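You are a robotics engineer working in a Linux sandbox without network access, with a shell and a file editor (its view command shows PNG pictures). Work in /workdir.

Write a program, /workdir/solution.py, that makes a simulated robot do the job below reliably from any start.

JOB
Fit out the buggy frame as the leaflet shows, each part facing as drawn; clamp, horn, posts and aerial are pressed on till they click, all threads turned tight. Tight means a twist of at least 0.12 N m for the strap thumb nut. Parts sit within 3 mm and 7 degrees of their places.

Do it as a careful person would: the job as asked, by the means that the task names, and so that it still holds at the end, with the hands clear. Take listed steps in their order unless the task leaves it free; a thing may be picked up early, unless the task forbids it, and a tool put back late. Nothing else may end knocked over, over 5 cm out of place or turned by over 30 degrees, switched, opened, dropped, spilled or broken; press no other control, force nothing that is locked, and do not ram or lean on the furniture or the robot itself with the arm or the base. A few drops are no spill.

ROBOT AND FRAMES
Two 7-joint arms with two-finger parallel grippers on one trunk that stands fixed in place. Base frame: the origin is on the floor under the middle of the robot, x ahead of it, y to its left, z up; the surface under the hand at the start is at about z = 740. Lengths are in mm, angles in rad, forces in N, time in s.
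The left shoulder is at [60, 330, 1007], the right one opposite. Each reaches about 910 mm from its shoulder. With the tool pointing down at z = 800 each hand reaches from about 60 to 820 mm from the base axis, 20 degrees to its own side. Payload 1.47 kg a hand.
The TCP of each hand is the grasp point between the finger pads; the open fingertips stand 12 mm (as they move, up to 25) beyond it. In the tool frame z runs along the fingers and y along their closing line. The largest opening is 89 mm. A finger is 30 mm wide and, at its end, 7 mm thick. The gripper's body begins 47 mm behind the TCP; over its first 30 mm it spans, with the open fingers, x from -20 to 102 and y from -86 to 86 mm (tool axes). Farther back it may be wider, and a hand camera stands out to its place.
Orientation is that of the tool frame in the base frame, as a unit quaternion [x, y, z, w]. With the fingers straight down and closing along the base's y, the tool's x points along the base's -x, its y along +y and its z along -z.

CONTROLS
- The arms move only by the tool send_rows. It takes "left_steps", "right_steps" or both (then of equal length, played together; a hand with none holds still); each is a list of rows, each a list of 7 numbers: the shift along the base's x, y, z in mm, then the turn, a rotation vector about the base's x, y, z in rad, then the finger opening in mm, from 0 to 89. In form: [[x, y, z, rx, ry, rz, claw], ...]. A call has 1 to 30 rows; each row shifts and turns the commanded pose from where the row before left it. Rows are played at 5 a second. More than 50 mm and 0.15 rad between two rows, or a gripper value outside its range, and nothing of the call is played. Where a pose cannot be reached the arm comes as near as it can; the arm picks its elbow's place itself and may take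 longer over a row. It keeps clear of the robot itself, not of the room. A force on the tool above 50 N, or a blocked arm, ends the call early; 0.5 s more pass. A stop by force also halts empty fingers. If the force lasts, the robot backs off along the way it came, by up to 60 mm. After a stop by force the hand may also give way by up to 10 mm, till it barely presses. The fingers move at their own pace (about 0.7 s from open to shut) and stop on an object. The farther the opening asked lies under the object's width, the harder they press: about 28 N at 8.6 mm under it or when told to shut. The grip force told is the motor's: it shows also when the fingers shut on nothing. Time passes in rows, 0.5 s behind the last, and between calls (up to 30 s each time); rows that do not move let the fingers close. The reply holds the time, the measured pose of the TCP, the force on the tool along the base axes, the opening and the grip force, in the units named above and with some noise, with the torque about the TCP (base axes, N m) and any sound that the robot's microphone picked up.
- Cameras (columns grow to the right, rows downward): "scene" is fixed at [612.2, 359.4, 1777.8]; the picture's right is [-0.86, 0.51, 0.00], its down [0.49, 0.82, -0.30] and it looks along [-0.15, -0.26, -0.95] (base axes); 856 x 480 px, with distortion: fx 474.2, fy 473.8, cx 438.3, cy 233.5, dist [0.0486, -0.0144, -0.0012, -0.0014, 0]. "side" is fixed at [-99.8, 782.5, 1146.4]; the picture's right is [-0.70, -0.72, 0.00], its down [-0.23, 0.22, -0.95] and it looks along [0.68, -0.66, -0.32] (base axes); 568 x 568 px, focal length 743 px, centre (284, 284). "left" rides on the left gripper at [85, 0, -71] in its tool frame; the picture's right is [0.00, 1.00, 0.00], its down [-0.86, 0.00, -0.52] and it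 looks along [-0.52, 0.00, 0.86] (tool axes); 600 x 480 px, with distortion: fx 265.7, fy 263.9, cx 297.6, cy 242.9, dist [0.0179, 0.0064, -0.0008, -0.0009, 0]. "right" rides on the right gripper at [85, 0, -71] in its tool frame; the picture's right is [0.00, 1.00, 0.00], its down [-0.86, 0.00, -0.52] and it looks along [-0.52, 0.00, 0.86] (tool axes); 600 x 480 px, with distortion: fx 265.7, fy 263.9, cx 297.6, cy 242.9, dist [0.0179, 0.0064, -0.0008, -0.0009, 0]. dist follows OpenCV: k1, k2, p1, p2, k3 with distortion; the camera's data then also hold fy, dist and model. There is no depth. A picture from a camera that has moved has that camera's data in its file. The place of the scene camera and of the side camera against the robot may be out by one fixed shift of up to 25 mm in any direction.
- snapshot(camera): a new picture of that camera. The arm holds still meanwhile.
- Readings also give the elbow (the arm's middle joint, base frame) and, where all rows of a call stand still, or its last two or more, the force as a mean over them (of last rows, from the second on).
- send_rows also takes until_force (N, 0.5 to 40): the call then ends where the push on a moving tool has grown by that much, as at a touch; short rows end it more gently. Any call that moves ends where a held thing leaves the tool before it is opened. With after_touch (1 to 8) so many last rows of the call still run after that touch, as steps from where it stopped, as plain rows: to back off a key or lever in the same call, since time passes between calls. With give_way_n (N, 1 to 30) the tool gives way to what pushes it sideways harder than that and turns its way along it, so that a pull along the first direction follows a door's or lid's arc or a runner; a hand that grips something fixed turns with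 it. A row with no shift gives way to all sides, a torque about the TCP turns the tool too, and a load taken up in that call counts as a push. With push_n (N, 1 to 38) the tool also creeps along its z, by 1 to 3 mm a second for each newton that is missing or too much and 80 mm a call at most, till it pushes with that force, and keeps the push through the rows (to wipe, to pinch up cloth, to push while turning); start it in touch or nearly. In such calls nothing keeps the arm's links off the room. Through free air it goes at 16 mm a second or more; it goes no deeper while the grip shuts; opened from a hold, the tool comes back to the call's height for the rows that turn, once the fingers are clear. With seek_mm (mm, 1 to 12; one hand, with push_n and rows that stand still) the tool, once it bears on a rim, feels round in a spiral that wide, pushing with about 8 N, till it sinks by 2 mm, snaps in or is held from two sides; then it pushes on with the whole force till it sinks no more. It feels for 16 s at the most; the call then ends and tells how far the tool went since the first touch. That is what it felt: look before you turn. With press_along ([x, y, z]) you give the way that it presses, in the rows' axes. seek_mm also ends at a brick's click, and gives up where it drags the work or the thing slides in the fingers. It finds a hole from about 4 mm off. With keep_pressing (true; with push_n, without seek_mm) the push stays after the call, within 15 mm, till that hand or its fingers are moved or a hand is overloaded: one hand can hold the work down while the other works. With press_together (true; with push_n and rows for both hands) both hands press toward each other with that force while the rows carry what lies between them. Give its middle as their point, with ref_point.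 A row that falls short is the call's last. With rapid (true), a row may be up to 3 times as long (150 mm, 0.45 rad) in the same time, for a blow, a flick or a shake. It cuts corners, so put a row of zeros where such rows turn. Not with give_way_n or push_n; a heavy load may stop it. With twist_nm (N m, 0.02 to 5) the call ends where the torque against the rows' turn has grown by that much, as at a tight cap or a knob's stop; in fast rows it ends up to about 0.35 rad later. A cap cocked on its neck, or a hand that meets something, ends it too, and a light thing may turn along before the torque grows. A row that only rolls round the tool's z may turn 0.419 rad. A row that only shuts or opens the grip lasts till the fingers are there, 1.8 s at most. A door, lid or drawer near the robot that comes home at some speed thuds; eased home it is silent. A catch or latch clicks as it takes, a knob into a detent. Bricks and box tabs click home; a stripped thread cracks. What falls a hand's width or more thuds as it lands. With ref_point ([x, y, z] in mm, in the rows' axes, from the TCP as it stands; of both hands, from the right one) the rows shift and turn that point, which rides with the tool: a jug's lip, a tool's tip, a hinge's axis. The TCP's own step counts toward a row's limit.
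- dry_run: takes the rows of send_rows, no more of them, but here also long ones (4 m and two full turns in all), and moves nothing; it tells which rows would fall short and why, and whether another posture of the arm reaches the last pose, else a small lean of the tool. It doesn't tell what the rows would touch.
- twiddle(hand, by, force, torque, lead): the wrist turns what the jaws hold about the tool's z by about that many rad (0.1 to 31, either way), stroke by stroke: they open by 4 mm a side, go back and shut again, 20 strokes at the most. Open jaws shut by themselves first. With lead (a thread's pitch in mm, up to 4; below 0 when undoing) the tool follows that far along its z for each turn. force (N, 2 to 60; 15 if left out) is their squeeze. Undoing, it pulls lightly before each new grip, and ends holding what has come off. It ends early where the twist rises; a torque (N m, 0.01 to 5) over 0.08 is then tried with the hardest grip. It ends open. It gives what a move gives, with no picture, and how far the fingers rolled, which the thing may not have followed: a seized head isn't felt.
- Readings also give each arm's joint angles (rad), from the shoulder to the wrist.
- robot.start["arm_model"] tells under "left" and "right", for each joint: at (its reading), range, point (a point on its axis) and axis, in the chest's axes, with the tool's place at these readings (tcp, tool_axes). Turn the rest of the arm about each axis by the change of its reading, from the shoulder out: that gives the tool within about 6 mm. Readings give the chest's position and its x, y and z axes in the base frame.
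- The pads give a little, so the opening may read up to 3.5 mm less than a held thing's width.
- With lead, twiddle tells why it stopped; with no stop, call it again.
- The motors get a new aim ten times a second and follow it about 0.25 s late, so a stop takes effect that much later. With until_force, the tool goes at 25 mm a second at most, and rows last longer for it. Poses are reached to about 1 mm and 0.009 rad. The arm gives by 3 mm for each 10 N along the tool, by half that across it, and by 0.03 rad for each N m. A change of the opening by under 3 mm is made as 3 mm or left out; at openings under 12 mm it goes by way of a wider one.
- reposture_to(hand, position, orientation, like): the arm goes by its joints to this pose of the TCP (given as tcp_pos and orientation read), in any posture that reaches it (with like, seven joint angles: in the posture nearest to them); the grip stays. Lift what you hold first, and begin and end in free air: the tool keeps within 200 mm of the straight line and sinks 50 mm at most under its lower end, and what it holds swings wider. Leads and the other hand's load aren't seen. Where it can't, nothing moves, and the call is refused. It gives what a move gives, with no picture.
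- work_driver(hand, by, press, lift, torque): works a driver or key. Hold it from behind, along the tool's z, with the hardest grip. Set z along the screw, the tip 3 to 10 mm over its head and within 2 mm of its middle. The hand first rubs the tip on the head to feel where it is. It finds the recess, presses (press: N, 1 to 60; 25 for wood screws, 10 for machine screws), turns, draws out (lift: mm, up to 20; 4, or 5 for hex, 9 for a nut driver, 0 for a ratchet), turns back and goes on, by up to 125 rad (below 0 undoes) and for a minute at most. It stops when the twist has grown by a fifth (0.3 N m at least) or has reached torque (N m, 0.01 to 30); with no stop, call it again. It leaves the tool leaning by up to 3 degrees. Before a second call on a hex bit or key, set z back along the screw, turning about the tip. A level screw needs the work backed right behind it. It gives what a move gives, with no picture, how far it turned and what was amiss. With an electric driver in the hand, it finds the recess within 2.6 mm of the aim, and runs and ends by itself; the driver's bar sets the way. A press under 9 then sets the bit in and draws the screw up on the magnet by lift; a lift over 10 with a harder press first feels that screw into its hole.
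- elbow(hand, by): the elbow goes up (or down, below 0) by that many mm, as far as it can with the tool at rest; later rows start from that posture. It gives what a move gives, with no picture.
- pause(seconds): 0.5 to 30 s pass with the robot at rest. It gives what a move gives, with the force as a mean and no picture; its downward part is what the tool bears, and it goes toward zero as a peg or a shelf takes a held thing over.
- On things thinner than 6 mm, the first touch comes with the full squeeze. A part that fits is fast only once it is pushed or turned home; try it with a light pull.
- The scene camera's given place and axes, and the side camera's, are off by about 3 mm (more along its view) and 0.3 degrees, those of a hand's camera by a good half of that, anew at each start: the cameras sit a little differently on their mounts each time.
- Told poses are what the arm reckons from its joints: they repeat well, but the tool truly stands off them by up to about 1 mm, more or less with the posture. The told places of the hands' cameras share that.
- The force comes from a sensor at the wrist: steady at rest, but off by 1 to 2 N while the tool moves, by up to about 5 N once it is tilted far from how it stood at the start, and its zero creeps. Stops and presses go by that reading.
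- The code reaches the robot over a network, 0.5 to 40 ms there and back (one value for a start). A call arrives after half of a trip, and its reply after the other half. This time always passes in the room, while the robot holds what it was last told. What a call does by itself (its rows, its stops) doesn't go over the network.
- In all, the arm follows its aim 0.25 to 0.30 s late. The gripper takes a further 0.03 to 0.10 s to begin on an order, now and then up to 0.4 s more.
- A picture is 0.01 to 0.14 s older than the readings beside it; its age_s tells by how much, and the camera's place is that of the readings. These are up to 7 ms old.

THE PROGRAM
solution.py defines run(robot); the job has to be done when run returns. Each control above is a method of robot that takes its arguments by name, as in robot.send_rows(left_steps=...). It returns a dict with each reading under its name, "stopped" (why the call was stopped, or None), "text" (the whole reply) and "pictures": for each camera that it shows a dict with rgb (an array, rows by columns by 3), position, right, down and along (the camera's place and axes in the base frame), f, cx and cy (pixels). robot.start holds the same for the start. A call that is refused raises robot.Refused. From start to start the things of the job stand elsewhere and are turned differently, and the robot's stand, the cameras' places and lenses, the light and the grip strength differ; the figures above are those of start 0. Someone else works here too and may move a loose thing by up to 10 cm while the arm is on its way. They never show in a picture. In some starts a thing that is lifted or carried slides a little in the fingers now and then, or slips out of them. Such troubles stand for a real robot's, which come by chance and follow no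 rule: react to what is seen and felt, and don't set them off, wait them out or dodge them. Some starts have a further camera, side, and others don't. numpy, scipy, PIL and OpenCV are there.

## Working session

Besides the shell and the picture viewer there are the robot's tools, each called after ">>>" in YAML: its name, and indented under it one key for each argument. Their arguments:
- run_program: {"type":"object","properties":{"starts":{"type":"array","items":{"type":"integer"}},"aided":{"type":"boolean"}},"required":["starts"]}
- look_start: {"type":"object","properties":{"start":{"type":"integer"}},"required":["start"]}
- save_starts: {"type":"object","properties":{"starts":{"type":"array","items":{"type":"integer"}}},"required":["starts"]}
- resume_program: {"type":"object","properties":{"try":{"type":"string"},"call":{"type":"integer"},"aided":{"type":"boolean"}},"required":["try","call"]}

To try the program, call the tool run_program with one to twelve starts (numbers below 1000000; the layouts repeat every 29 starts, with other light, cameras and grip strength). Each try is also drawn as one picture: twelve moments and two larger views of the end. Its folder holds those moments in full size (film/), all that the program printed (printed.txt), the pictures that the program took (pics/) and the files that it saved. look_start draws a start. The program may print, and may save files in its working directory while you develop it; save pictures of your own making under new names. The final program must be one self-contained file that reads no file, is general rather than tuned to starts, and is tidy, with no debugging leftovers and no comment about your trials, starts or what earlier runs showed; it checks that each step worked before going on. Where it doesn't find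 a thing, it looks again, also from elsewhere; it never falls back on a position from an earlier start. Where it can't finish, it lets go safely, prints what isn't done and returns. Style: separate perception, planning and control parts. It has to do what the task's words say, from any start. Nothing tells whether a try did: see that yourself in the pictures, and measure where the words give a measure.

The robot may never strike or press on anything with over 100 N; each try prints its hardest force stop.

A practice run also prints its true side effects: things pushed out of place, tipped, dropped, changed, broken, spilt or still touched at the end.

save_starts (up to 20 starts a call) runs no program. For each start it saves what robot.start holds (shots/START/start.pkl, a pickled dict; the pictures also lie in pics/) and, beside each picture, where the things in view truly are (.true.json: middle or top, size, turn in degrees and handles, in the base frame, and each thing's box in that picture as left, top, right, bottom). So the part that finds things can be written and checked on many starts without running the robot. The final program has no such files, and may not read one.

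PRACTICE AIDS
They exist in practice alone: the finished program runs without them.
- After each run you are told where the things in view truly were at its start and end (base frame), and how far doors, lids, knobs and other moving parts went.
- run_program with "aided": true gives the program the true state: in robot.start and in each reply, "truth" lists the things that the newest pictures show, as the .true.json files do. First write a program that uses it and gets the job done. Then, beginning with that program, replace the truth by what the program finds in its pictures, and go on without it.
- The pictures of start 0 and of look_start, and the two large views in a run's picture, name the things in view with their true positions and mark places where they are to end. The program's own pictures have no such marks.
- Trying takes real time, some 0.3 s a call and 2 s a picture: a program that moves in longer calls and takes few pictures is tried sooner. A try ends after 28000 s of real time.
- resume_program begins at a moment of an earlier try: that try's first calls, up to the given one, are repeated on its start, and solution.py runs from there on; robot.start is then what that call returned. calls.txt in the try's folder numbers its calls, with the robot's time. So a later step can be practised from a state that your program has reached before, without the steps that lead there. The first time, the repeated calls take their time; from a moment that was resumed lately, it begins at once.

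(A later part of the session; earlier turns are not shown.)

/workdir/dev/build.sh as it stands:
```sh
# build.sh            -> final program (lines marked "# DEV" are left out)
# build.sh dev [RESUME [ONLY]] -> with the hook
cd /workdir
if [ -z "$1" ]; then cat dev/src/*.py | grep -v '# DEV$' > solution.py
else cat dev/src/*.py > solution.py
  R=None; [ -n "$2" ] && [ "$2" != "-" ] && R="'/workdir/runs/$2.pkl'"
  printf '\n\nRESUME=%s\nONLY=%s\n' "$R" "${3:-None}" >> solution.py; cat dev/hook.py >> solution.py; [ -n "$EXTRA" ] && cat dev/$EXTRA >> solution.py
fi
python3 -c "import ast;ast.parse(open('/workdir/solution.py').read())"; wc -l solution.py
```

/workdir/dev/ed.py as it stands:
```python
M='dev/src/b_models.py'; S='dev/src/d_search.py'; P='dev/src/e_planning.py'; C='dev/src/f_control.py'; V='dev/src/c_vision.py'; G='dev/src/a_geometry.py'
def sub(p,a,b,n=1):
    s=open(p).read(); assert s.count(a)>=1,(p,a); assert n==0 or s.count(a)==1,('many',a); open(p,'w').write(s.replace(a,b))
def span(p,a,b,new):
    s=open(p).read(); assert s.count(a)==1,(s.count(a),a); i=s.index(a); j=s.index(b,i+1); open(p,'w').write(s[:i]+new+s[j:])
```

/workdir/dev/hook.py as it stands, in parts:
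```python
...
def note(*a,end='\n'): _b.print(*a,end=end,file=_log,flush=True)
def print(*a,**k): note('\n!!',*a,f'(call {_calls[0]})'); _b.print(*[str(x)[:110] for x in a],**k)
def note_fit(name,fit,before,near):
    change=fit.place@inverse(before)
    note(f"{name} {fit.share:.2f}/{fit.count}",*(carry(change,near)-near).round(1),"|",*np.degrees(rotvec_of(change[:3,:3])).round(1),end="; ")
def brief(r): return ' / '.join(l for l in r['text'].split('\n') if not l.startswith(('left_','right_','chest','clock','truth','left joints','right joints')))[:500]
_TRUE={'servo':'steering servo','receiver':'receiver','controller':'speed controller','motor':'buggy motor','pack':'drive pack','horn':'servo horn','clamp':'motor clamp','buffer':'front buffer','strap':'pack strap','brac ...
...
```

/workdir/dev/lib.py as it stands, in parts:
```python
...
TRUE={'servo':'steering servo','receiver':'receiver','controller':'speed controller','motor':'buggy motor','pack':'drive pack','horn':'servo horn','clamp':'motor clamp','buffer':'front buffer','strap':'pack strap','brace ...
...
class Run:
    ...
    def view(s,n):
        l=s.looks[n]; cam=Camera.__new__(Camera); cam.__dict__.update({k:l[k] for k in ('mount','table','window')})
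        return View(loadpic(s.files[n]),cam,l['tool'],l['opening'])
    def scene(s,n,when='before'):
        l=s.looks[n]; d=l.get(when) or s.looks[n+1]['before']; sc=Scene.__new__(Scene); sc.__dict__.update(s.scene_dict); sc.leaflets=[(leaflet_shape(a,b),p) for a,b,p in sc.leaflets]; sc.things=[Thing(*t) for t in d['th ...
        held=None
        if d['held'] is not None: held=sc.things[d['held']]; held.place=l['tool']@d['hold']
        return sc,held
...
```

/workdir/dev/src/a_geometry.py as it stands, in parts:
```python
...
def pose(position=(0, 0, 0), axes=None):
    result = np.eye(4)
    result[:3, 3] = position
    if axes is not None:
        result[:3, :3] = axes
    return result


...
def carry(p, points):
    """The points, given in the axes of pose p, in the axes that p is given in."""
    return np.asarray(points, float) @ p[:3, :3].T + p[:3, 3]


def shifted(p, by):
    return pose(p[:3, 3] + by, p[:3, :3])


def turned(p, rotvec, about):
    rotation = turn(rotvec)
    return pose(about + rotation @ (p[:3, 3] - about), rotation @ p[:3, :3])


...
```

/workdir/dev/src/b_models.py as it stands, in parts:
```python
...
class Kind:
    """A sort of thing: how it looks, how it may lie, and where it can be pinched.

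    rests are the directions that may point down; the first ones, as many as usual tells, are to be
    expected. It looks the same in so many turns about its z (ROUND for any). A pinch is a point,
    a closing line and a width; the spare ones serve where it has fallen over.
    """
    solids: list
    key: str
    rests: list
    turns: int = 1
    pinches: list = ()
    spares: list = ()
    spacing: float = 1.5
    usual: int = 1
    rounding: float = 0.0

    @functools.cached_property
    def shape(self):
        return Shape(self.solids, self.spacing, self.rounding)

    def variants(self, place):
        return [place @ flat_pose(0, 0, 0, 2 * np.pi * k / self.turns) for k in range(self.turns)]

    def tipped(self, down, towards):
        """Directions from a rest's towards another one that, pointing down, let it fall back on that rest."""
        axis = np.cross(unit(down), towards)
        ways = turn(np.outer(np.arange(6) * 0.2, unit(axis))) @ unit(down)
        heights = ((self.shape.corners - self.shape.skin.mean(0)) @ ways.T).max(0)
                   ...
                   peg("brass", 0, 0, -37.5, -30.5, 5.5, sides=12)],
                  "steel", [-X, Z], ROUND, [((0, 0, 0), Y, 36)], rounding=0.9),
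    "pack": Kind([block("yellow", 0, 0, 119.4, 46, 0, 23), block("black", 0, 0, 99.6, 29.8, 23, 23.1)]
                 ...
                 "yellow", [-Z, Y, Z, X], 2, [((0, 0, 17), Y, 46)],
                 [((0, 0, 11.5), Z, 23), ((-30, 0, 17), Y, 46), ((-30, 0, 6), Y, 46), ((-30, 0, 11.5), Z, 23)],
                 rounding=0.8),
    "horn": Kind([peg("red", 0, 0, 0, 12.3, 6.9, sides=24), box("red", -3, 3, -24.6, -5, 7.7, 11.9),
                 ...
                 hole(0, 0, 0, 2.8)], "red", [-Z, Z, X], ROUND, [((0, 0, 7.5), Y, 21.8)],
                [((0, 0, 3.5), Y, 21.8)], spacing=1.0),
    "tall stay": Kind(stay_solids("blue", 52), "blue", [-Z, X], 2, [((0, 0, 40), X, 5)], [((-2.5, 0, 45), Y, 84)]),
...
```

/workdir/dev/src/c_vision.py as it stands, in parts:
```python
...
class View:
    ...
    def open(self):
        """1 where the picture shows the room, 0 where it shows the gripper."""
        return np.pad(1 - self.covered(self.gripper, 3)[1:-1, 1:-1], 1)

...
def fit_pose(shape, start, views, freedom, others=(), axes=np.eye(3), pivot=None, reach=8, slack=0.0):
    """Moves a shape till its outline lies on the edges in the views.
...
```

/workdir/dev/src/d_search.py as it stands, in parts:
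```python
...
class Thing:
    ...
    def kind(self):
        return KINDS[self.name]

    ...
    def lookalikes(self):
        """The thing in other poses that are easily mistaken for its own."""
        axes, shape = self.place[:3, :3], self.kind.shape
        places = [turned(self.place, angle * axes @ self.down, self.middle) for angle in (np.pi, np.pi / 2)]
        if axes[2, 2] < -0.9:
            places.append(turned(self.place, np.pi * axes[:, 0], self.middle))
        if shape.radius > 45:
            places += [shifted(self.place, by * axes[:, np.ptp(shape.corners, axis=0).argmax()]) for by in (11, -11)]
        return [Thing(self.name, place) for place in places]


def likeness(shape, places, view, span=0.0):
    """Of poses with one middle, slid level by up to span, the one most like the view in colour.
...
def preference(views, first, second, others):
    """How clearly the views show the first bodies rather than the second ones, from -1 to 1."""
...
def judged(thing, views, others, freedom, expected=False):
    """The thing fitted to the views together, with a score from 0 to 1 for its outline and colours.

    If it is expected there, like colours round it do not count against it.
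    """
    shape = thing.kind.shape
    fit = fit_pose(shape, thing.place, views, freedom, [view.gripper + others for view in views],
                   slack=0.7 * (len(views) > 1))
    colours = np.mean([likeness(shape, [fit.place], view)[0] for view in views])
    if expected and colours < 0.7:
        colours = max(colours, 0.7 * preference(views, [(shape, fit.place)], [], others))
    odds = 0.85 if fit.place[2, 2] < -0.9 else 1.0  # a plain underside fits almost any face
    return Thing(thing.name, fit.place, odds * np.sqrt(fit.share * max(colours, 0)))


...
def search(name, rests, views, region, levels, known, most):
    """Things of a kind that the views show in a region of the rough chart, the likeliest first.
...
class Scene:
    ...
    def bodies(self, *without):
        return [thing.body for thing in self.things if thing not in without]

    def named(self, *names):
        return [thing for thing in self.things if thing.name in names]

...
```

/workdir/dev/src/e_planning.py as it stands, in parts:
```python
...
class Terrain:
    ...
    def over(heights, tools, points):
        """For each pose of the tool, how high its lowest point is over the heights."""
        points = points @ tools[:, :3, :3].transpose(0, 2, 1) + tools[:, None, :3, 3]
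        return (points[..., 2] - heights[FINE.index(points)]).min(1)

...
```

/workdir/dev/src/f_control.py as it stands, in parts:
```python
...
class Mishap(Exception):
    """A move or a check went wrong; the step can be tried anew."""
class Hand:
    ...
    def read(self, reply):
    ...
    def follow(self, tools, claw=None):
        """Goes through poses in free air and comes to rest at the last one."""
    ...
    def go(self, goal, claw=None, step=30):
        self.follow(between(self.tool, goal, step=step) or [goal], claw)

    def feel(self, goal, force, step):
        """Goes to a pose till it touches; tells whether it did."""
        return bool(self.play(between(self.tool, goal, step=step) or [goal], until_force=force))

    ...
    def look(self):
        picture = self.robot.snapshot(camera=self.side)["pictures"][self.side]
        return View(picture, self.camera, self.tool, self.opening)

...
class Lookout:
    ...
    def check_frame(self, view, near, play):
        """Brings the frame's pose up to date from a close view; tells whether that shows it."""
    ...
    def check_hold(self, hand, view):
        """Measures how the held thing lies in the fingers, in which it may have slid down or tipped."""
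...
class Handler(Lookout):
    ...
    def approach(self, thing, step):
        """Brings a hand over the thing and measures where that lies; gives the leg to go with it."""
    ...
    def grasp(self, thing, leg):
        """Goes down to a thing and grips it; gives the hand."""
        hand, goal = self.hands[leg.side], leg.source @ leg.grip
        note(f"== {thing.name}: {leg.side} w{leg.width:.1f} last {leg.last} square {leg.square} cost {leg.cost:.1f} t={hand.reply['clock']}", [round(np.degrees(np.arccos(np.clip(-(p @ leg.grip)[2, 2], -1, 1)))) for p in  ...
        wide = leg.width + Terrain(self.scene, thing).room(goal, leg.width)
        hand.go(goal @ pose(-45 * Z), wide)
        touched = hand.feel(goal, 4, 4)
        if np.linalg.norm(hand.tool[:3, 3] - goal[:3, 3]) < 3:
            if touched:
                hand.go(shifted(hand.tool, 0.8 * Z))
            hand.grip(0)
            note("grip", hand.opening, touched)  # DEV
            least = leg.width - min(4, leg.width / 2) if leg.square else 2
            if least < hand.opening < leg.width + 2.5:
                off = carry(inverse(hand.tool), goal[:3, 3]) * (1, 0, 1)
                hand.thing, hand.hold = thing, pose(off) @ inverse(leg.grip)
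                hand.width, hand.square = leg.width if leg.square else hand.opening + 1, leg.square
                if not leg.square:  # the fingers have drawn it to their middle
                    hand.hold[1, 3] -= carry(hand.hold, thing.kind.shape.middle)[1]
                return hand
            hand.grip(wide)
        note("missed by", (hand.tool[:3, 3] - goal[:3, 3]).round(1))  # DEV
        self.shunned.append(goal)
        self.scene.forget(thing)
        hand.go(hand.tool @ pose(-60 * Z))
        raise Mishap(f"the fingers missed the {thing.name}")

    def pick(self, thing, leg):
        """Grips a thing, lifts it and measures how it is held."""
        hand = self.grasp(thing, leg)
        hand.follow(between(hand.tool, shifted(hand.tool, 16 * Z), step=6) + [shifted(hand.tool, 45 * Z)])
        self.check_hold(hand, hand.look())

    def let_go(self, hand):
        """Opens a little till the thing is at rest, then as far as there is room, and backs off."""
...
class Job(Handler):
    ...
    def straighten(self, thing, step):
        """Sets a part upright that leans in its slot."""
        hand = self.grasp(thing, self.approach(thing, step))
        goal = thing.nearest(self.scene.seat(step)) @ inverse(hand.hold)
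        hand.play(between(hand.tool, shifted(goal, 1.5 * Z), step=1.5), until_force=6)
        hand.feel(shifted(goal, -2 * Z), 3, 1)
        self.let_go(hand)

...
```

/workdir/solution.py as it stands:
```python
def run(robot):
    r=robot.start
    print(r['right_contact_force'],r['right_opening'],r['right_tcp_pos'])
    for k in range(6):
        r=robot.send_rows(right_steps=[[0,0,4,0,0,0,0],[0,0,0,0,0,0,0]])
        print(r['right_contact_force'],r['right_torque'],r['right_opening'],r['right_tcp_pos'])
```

>>> resume_program:
  try: "036_start146"
  call: 73
  aided: true

```text
start 146: the program ran to its end; ended at 160 s after 6 calls; force stops 0; side effects: bg frame is still touched; bg servo is still touched; picture: runs/037_start146/film.png
truly, at the start (base frame, mm): buggy motor middle [833.0, 365.0, 758.0], turned 89.0 degrees; speed controller middle [370.0, 271.0, 751.0], turned -37.0 degrees; receiver middle [437.0, 260.0, 749.0], turned 170.0 degrees; steering servo middle [360.0, -138.0, 762.0], turned -55.0 degrees; drive pack middle [389.0, 171.0, 751.0], turned -28.0 degrees; pack strap middle [444.0, -62.0, 749.0], turned -84.0 degrees; front buffer middle [544.0, 280.0, 749.0], turned -97.0 degrees; buffer brace middle [364.0, -25.0, 748.0], turned 67.0 degrees; short red damper stay middle [640.0, -199.0, 767.0], turned -92.0 degrees; tall blue damper stay middle [639.0, -255.0, 774.0], turned -92.0 degrees; motor clamp middle [459.0, 364.0, 748.0], turned -150.0 degrees; strap thumb nut middle [358.0, -245.0, 746.0], turned 149.0 degrees; body post middle [528.0, -194.0, 778.0], turned -92.0 degrees; strap thumb nut middle [777.0, -207.0, 746.0], turned 180.0 degrees; body post middle [527.0, -254.0, 778.0], turned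 -92.0 degrees; servo horn middle [376.0, 55.0, 746.0], turned 135.0 degrees
truly, at the end (base frame, mm): buggy motor middle [833.0, 365.0, 758.0], turned 89.0 degrees; speed controller middle [370.0, 271.0, 751.0], turned -37.0 degrees; receiver middle [437.0, 260.0, 749.0], turned 170.0 degrees; steering servo middle [551.0, -36.0, 787.0], turned 60.0 degrees; drive pack middle [389.0, 171.0, 751.0], turned -28.0 degrees; pack strap middle [444.0, -62.0, 749.0], turned -84.0 degrees; front buffer middle [544.0, 280.0, 749.0], turned -97.0 degrees; buffer brace middle [364.0, -25.0, 748.0], turned 67.0 degrees; short red damper stay middle [640.0, -199.0, 767.0], turned -92.0 degrees; tall blue damper stay middle [639.0, -255.0, 774.0], turned -92.0 degrees; motor clamp middle [459.0, 364.0, 748.0], turned -150.0 degrees; strap thumb nut middle [358.0, -245.0, 746.0], turned 149.0 degrees; body post middle [528.0, -194.0, 778.0], turned -92.0 degrees; strap thumb nut middle [777.0, -207.0, 746.0], turned 180.0 degrees; body post middle [527.0, -254.0, 778.0], turned -92.0 degrees; servo horn middle [376.0, 55.0, 746.0], turned 135.0 degrees
[-0.5, -0.1, -0.1] 31.1 [556.5, -21.0, 779.0]
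[0.2, -0.8, -4.3] [-0.01, 0.03, -0.06] 31.1 [556.2, -21.5, 781.3]
[0.6, 0.1, -4.5] [0.02, 0.06, -0.09] 31.1 [556.4, -20.5, 785.8]
[0.6, -0.3, -4.3] [0.0, 0.1, -0.06] 31.1 [556.5, -20.9, 789.4]
[0.4, -0.5, -4.3] [-0.04, 0.09, -0.03] 31.1 [556.5, -20.5, 793.8]
[0.4, -0.1, -4.7] [-0.02, 0.1, -0.04] 31.1 [556.3, -20.7, 797.9]
[0.5, -0.7, -4.5] [-0.01, 0.12, -0.03] 31.1 [556.1, -21.1, 801.2]
```

```bash
cd /workdir; cat dev/t_look.py; cat dev/t_refit.py; grep -n '#41[5-9] \|#42[0-4] ' runs/036_start147/log.txt | cut -c1-200
```

```text
"""t_look.py RUN look step [name]: plans offline from the scene at a look"""
from t_plan import *
def setup(run,n,when='before'):
    r=Run(run); sc,held=r.scene(n,when); R=type('R',(),{'start':r.start}); hands={h:Hand(R,h) for h in ('left','right')}
    for l in r.looks[:n+1]: hands[l['side']].tool,hands[l['side']].angles=l['tool'],l['angles']
    return r,sc,hands
def loose(sc,step): return min([t for t in sc.named(step.name) if not t.seated],key=lambda t:np.linalg.norm(t.middle-sc.seat(step)[:3,3]))
if __name__=='__main__':
    r,sc,hands=setup(sys.argv[1],int(sys.argv[2])); step=STEPS[int(sys.argv[3])]; th=loose(sc,step); print(th.middle.round(),th.place[2,:3].round(2))
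    for g in ('square','skew','cramped'):
        t0=time.time(); l=Planner(hands,sc,th,step,grips=g).plan(); print(g,l and desc(l),l and l.target[:3,3].round(),l and l.target[2,:3].round(2),round(time.time()-t0,1))
"""t_refit.py RUN name n[,m] ...: refit offline"""
from lib import *
r=Run(sys.argv[1]); name=sys.argv[2].replace('_',' ')
for a in sys.argv[3:]:
    ns=[int(n) for n in a.split(',')]; views=[r.view(n) for n in ns]; sc,_=r.scene(ns[-1],'before')
    T=[t for t in r.looks[ns[-1]]['truth'] if t['name']==TRUE.get(name)]
    th=min(sc.named(name),key=lambda t:np.linalg.norm(t.middle-views[-1].tool[:3,3])); t0=time.time(); ok=sc.refit(th,views)
    t=min(T,key=lambda t:np.linalg.norm(th.middle-t['centre']))
    print(a,ok,round(th.score,2),(t['centre']-th.middle).round(1),'tilt',t['tilt'],round(np.degrees(np.arccos(th.place[2,2].clip(-1,1)))),'yaw',t['yaw'],round(np.degrees(yaw_of(th.place))),f'{time.time()-t0:.1f}s')
496:#415 frame 0.73/369 -1.2 0.5 -0.2 | -0.1 0.0 -0.2; TRUE [ 0.1 -0.6  0.5] tilt 0/0 yaw -173.0/-90
498:#416 lying 0.91/0 0.6 1.2 -0.0 | -0.0 0.0 0.0; TRUE [ 0.2 -0.3  0.2] tilt 0/0 yaw -30.0/-0
500:#417 held 0.81/79 -0.2 -0.0 0.0 | 0.1 1.8 0.0; TRUE [-0.  -0.9  0.4] tilt 0/2 yaw -30.0/60
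505:#418 hunted nut [470. -84. 746.] 0.85
506:#419 #420 studied 0.85 TRUE [ 0.8 -0.3  0.3] tilt 180/0 yaw -42.0/-0
507:#421 lying 0.81/0 -1.2 -0.4 -0.1 | 0.0 0.0 -0.5; TRUE [2.  0.  0.4] tilt 180/0 yaw -42.0/-1
509:#422 held 0.68/57 1.1 -0.1 0.1 | 0.0 5.6 0.0; TRUE [ 2.2 -0.5  0.6] tilt 180/6 yaw -42.0/150
510:#423 frame 0.74/405 -0.1 0.8 0.3 | -0.0 0.0 0.0; held 0.61/64 -0.0 0.1 0.0 | 0.0 0.6 -0.0; TRUE [-1.4 -0.2  1.2] tilt 175/1 yaw -176.0/16
511:#424 frame 0.64/379 -0.1 0.0 -0.0 | -0.0 0.0 0.1; held 0.62/63 -0.0 0.0 0.0 | -0.0 0.2 0.0; TRUE [-1.7 -0.8  0.5] tilt 174/0 yaw -176.0/16
```

```bash
cd /workdir; cat dev/lib.py | head -60; sed -n 511,530p runs/036_start147/log.txt | cut -c1-220
cat > dev/t_flip.py <<'EOF'
from lib import *
r=Run(sys.argv[1])
for a in sys.argv[2:]:
    ns=[int(n) for n in a.split(',')]; views=[r.view(n) for n in ns]; sc,_=r.scene(ns[-1],'after')
    th=min(sc.named('nut'),key=lambda t:np.linalg.norm(t.middle-views[-1].tool[:3,3])); others=sc.bodies(th); shape=th.kind.shape
    flip=Thing('nut',turned(th.place,np.pi*X,th.middle)); out=[]
    for t in (th,flip):
        fit=fit_pose(shape,t.place,views,LYING,[v.gripper+others for v in views],slack=0.7*(len(views)>1))
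        col=np.mean([likeness(shape,[fit.place],v)[0] for v in views]); out.append(fit)
        print(a,round(t.place[2,2]),round(fit.share,2),fit.count,round(col,2),carry(fit.place,shape.middle).round(1),end=' | ')
    print(round(preference(views,[(shape,out[1].place)],[(shape,out[0].place)],others),2))
EOF
export OMP_NUM_THREADS=1 OPENBLAS_NUM_THREADS=1; bash dev/build.sh dev; timeout 300 python3 dev/t_flip.py 036_start147 416 418 419 420 421 419,420
```

```text
import glob,os,json,sys
for _f in sorted(glob.glob('/workdir/dev/src/*.py')):
    exec(compile(open(_f).read(),_f,'exec'))
def loadpic(path):
    p=json.load(open(path[:-4]+'.json')); p['rgb']=cv2.imread(path)[...,::-1].copy(); return p
def draw(view,shape,place,others=(),k=3,pad=15,im=None):
    o=Outline(view,shape,place,others)
    if not len(o.local): return np.zeros((10,10,3),np.uint8)
    off,tr=o.offsets(o.strengths(3),np.zeros(len(o.local)),1.2)
    lo=np.maximum(o.pixels.min(0)-pad,0).astype(int); hi=(o.pixels.max(0)+pad).astype(int)
    im=np.clip(255*(np.clip(view.rgb[lo[1]:hi[1],lo[0]:hi[0],::-1],0,255)/255)**0.75,0,255).astype(np.uint8)
    if k>20: k=k/max(im.shape[:2])
    im=cv2.resize(im,None,fx=k,fy=k,interpolation=cv2.INTER_CUBIC)
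    for p,t,f in zip(o.pixels,tr,off):
        q=((p-lo+0.5)*k-0.5)
        cv2.circle(im,tuple(int(round(v)) for v in q),1,(0,255,0) if t>0.3 and abs(f)<1 else (255,0,255),-1)
    return im
import pickle,time
np.set_printoptions(suppress=True,linewidth=200,precision=3)
def quat_pose(p,q): return pose(p,Rotation.from_quat(q).as_matrix())
def load_survey(s,run='012',verbose=False):
    st,log=pickle.load(open(f'/workdir/runs/{run}_start{s}/survey.pkl','rb')); views=[]; cams={}
    for h in ('left','right'):
        cam=cams[h]=Camera()
        vs=[View(p,cam,T,o) for side,p,T,o,q in log if side==h]
        fit=cam.calibrate([v for v in vs if v.opening>88])
        for v in vs: v.place=v.tool@cam.mount
        C=inverse(Camera().mount)@cam.mount
        if verbose: print(s,h,'share',round(fit.share,2),fit.count,'corr',C[:3,3],rotvec_of(C[:3,:3])*1000,'mount',cam.mount[:3,3])
        views+=vs
    return st,views,cams
TRUE={'servo':'steering servo','receiver':'receiver','controller':'speed controller','motor':'buggy motor','pack':'drive pack','horn':'servo horn','clamp':'motor clamp','buffer':'front buffer','strap':'pack strap','brace':'buffer brace','nut':'strap thumb nut','tall stay':'tall blue damper stay','short stay':'short red damper stay','post':'body post'}
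def truth(s):
    T={}
    for f in glob.glob(f'/workdir/shots/{s%29}/pics/000_*.true.json'):
        for t in json.load(open(f))['things']: T[(t['name'],tuple(t['centre']))]=t
    return list(T.values())
def off_truth(th,T):
    c=[t for t in T if t['name']==TRUE.get(th.name)]
    if not c: return f'{th.middle.round(0)} {np.degrees(yaw_of(th.place)):.0f}'
    t=min(c,key=lambda t:np.linalg.norm(th.middle-t['centre'])); d=np.linalg.norm(th.middle-t['centre'])
    return f'{d:.1f}'
class Run:
    def __init__(s,name):
        s.dir=glob.glob(f'/workdir/runs/{name}*')[0]; s.looks,s.scene_dict,s.start=pickle.load(open(s.dir+'/looks.pkl','rb'))
        s.files=[f for f in sorted(glob.glob(s.dir+'/pics/*.png'),key=lambda f:int(os.path.basename(f).split('_')[0])) if not os.path.basename(f).startswith('000') and ('left' in f or 'right' in f)]
        s.files=s.files[len(s.files)-len(s.looks):]
    def view(s,n):
        l=s.looks[n]; cam=Camera.__new__(Camera); cam.__dict__.update({k:l[k] for k in ('mount','table','window')})
        return View(loadpic(s.files[n]),cam,l['tool'],l['opening'])
    def scene(s,n,when='before'):
        l=s.looks[n]; d=l.get(when) or s.looks[n+1]['before']; sc=Scene.__new__(Scene); sc.__dict__.update(s.scene_dict); sc.leaflets=[(leaflet_shape(a,b),p) for a,b,p in sc.leaflets]; sc.things=[Thing(*t) for t in d['things']]
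        held=None
        if d['held'] is not None: held=sc.things[d['held']]; held.place=l['tool']@d['hold']
        return sc,held
def tile(ims,cols,size=330):
    out=[]
    for im in ims:
        k=size/max(im.shape[:2]); im=cv2.resize(im,None,fx=k,fy=k) if abs(k-1)>0.02 else im
        t=np.zeros((size,size,3),np.uint8); t[:im.shape[0],:im.shape[1]]=im[:size,:size]; out.append(t)
#424 frame 0.64/379 -0.1 0.0 -0.0 | -0.0 0.0 0.1; held 0.62/63 -0.0 0.0 0.0 | -0.0 0.2 0.0; TRUE [-1.7 -0.8  0.5] tilt 174/0 yaw -176.0/16
over [-0.4 -0. ] down [ 0.2 -0.2  8. ]
over [0.3 0.6] down [0.6 0.8 8.1]
over [-1.  -0.2] down [-0.7  0.1  8.1]
over [ 1.  -0.4] down [ 0.9 -1.1  8.1]
over [ 0.5 -0. ] down [0.7 0.3 7.8]
over [-0.5 -0.8] down [-0.5 -0.7  8. ]
over [-1.  2.] down [-0.6  1.4  8. ]
over [ 2.  -0.3] down [ 2.4 -0.2  0.3]
pull True -2.9 [0.1 0.  1.7] [-1.8 -1.4  0.6]
[call 2179 twiddle stopped: the grip shut on nothing]
twiddled [ 2.6 -2.8 36.1] fingers rolled: 9.948 / strokes: 4 / stopped: the grip shut on nothing
#425 frame 0.58/396 3.3 0.2 -0.3 | 0.0 0.0 -1.6; [call 2182 twiddle stopped: the grip shut on nothing]
twiddled [ 3.5  3.  40.9] fingers rolled: 3.142 / strokes: 2 / stopped: the grip shut on nothing
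#426 frame 0.60/434 0.6 2.0 -0.1 | 0.0 0.0 -0.2; twiddled [ 0.9  0.4 30.4] fingers rolled: 18.85 / strokes: 7
#427 frame 0.74/365 0.9 0.8 0.4 | -0.0 -0.1 0.2; twiddled [ 0.1 -0.4 29.5] fingers rolled: 18.85 / strokes: 7
#428 frame 0.72/372 0.4 -0.2 0.1 | -0.0 -0.0 -0.1; twiddled [-1.  -1.  29.5] fingers rolled: 18.675 / strokes: 7
#429 frame 0.67/387 -0.3 -0.8 -0.3 | 0.0 0.0 0.1; [call 2194 twiddle stopped: it has come off its thread and is still held]
undone [ 0.1 -0.4 33.6] 20.9 fingers rolled: -5.411 / strokes: 2 / stopped: it has come off its thread and is still held
#430 frame 0.75/340 -0.5 0.4 0.2 | -0.0 0.0 0.0; TRUE [ 0.7  0.  -0.5] tilt 180/7 yaw -18.0/161
2459 solution.py
416 1 1.0 70 0.82 [ 313.8 -136.7  745.8] | 416 -1 0.86 70 0.79 [ 314.6 -135.3  745.9] | -0.23
418 1 0.96 67 0.74 [470.  -84.1 745.8] | 418 -1 1.0 67 0.73 [469.7 -85.1 745.8] | 0.0
419 1 0.74 69 0.8 [471.1 -84.1 745.8] | 419 -1 0.99 68 0.79 [470.  -84.8 745.8] | 0.11
420 1 1.0 69 0.81 [469.6 -85.  745.6] | 420 -1 1.0 69 0.79 [470.3 -85.4 745.7] | 0.0
421 1 0.83 70 0.81 [469.  -85.1 745.6] | 421 -1 1.0 70 0.82 [470.1 -85.7 745.6] | 0.21
419,420 1 0.92 139 0.78 [470.2 -84.7 745.5] | 419,420 -1 0.99 136 0.78 [470.1 -85.1 745.7] | 0.16
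```

```bash
cd /workdir; cat > dev/t_flip2.py <<'EOF'
from lib import *
import re
for d in sorted(glob.glob('/workdir/runs/03[36]_*')+glob.glob('/workdir/runs/03[12]_*')):
    if not os.path.exists(d+'/looks.pkl'): continue
    L=open(d+'/log.txt').read().split('\n'); ns=[]
    for a,b in zip(L,L[1:]):
        m=re.search(r'#(\d+) [^#]*lying',a)
        if m and b.startswith('== nut'): ns.append(int(m.group(1)))
    if not ns: continue
    r=Run(os.path.basename(d)); res=[]
    for n in ns:
        views=[r.view(n)]; sc,_=r.scene(n,'after')
        th=min(sc.named('nut'),key=lambda t:np.linalg.norm(t.middle-views[-1].tool[:3,3])); others=sc.bodies(th); shape=th.kind.shape
        if th.place[2,2]<0.9: continue
        T=[t for t in r.looks[n]['truth'] if t['name']==TRUE['nut']]; t=min(T,key=lambda t:np.linalg.norm(th.middle-t['centre']))
        a=judged(th,views,others,LYING,True); b=judged(Thing('nut',turned(a.place,np.pi*X,a.middle)),views,others,LYING,True)
        res.append((t['tilt'],round(3*(b.score/0.85-a.score)+preference(views,[b.body],[a.body],others),2)))
    print(os.path.basename(d),res,flush=True)
EOF
export OMP_NUM_THREADS=1 OPENBLAS_NUM_THREADS=1; timeout 560 python3 dev/t_flip2.py | sed 's/np.float[0-9]*//g'
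```

```text
032_start126 [(0, (-0.34)), (0, (-0.24))]
033_start136 [(0, (-0.23)), (0, (-0.39))]
033_start137 [(0, (-0.01)), (0, (-0.12))]
033_start138 [(0, (-0.27)), (0, (-0.15))]
033_start139 [(0, (-0.15)), (0, (-0.41))]
033_start140 [(0, (0.14)), (0, (-0.29)), (0, (-0.46))]
033_start141 [(0, (-0.74)), (0, (-0.4)), (0, (-0.3))]
033_start142 [(0, (0.11)), (0, (-0.31))]
033_start144 [(0, (-0.41)), (0, (-0.42))]
033_start160 [(0, (-0.22)), (0, (-0.62))]
036_start145 [(0, (-0.26)), (0, (-0.67)), (0, (-0.36))]
036_start147 [(0, (-0.22)), (0, (-0.49)), (180, (0.46)), (180, (-0.23)), (176, (0.18)), (180, (0.33)), (173, (0.05)), (180, (0.42)), (180, (0.42)), (180, (0.73))]
036_start148 [(21, (-1.4)), (0, (-0.44)), (0, (-0.31))]
036_start149 [(0, (-0.15)), (0, (-0.32)), (0, (-0.13))]
036_start150 [(0, (-0.27)), (0, (-0.12)), (180, (0.48)), (180, (0.33)), (180, (0.24)), (176, (0.11)), (177, (0.27)), (0, (-0.27))]
036_start172 [(0, (-0.19)), (0, (-0.35))]
```

```bash
cd /workdir; cat > /tmp/e1.py <<'EOF'
exec(open('dev/ed.py').read())
sub(M,'''    a closing line and a width; the spare ones serve where it has fallen over.
    """''','''    a closing line and a width; the spare ones serve where it has fallen over. If it is two-faced, its
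    underside looks much like its top. Its weight is in N.
    """''')
sub(M,'''    rounding: float = 0.0

    @functools.cached_property
    def shape''','''    rounding: float = 0.0
    two_faced: bool = False
    weight: float = 0.5

    @functools.cached_property
    def shape''')
sub(M,'[((0, 0, 3.5), Y, 21.8)], spacing=1.0),','[((0, 0, 3.5), Y, 21.8)], spacing=1.0, two_faced=True),')
sub(M,'[((0, 0, 0), Y, 36)], rounding=0.9),','[((0, 0, 0), Y, 36)], rounding=0.9, weight=2.5),')
sub(M,'''((-30, 0, 11.5), Z, 23)],
                 rounding=0.8),''','''((-30, 0, 11.5), Z, 23)],
                 rounding=0.8, weight=3.5),''')
sub(S,'''        if axes[2, 2] < -0.9:
            places.append''','''        if axes[2, 2] < -0.9 or (axes[2, 2] > 0.9 and self.kind.two_faced):
            places.append''')
sub(S,'''    odds = 0.85 if fit.place[2, 2] < -0.9 else 1.0  # a plain underside fits almost any face
''','''    plain = fit.place[2, 2] < -0.9 and not thing.kind.two_faced  # a plain underside fits almost any face
    odds = 0.85 if plain else 1.0
''')
sub(C,'''        """Goes down to a thing and grips it; gives the hand."""''','''        """Goes down to a thing and grips it; gives the hand, and the load that it felt while empty."""''')
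sub(C,'''        hand.go(goal @ pose(-45 * Z), wide)
        touched = hand.feel(goal, 4, 4)
''','''        hand.go(goal @ pose(-45 * Z), wide)
        unloaded, touched = hand.load, hand.feel(goal, 4, 4)
''')
sub(C,'''thing.kind.shape.middle)[1]
                return hand
''','''thing.kind.shape.middle)[1]
                return hand, unloaded
''')
span(C,'''        hand = self.grasp(thing, leg)
        hand.follow(between''','''        self.check_hold(hand, hand.look())

    def let_go''','''        hand, unloaded = self.grasp(thing, leg)
        gripping = hand.tool
        hand.go(shifted(gripping, 16 * Z), step=6)
        note(f"weight {unloaded - hand.load:.1f}", end=" ")  # DEV
        if unloaded - hand.load > thing.kind.weight + 2:
            self.shunned.append(gripping)
            hand.go(gripping, step=6)
            self.let_go(hand)
            self.check_frame(hand.look(), thing.middle, 3)
            raise Mishap(f"something else comes up with the {thing.name}")
        hand.go(shifted(gripping, 45 * Z))
''')
sub(C,'''        hand = self.grasp(thing, self.approach(thing, step))''','''        hand, _ = self.grasp(thing, self.approach(thing, step))''')
sub('dev/hook.py','''def print(*a,**k): note('\\n!!',*a,f'(call {_calls[0]})'); _b.print(*[str(x)[:110] for x in a],**k)''','''_np=[0]
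def print(*a,**k):
    note('\\n!!',*a,f'(call {_calls[0]})'); _np[0]+=1
    if _np[0]<6 or str(a[0]).startswith(('All','Not','Giv')): _b.print(*[str(x)[:110] for x in a],**k)''')
EOF
python3 /tmp/e1.py; bash dev/build.sh dev; bash dev/build.sh; python3 -m pyflakes solution.py 2>&1 | head; awk 'length>120{print FILENAME": "FNR": "length}' solution.py; python3 -m pycodestyle --max-line-length=120 solution.py 2>&1 | head -5
```

```text
2475 solution.py
2353 solution.py
python3.13: No module named pyflakes
solution.py: 1466: 122
python3.13: No module named pycodestyle
```

```bash
cd /workdir; bash dev/build.sh dev
```

```text
2475 solution.py
```

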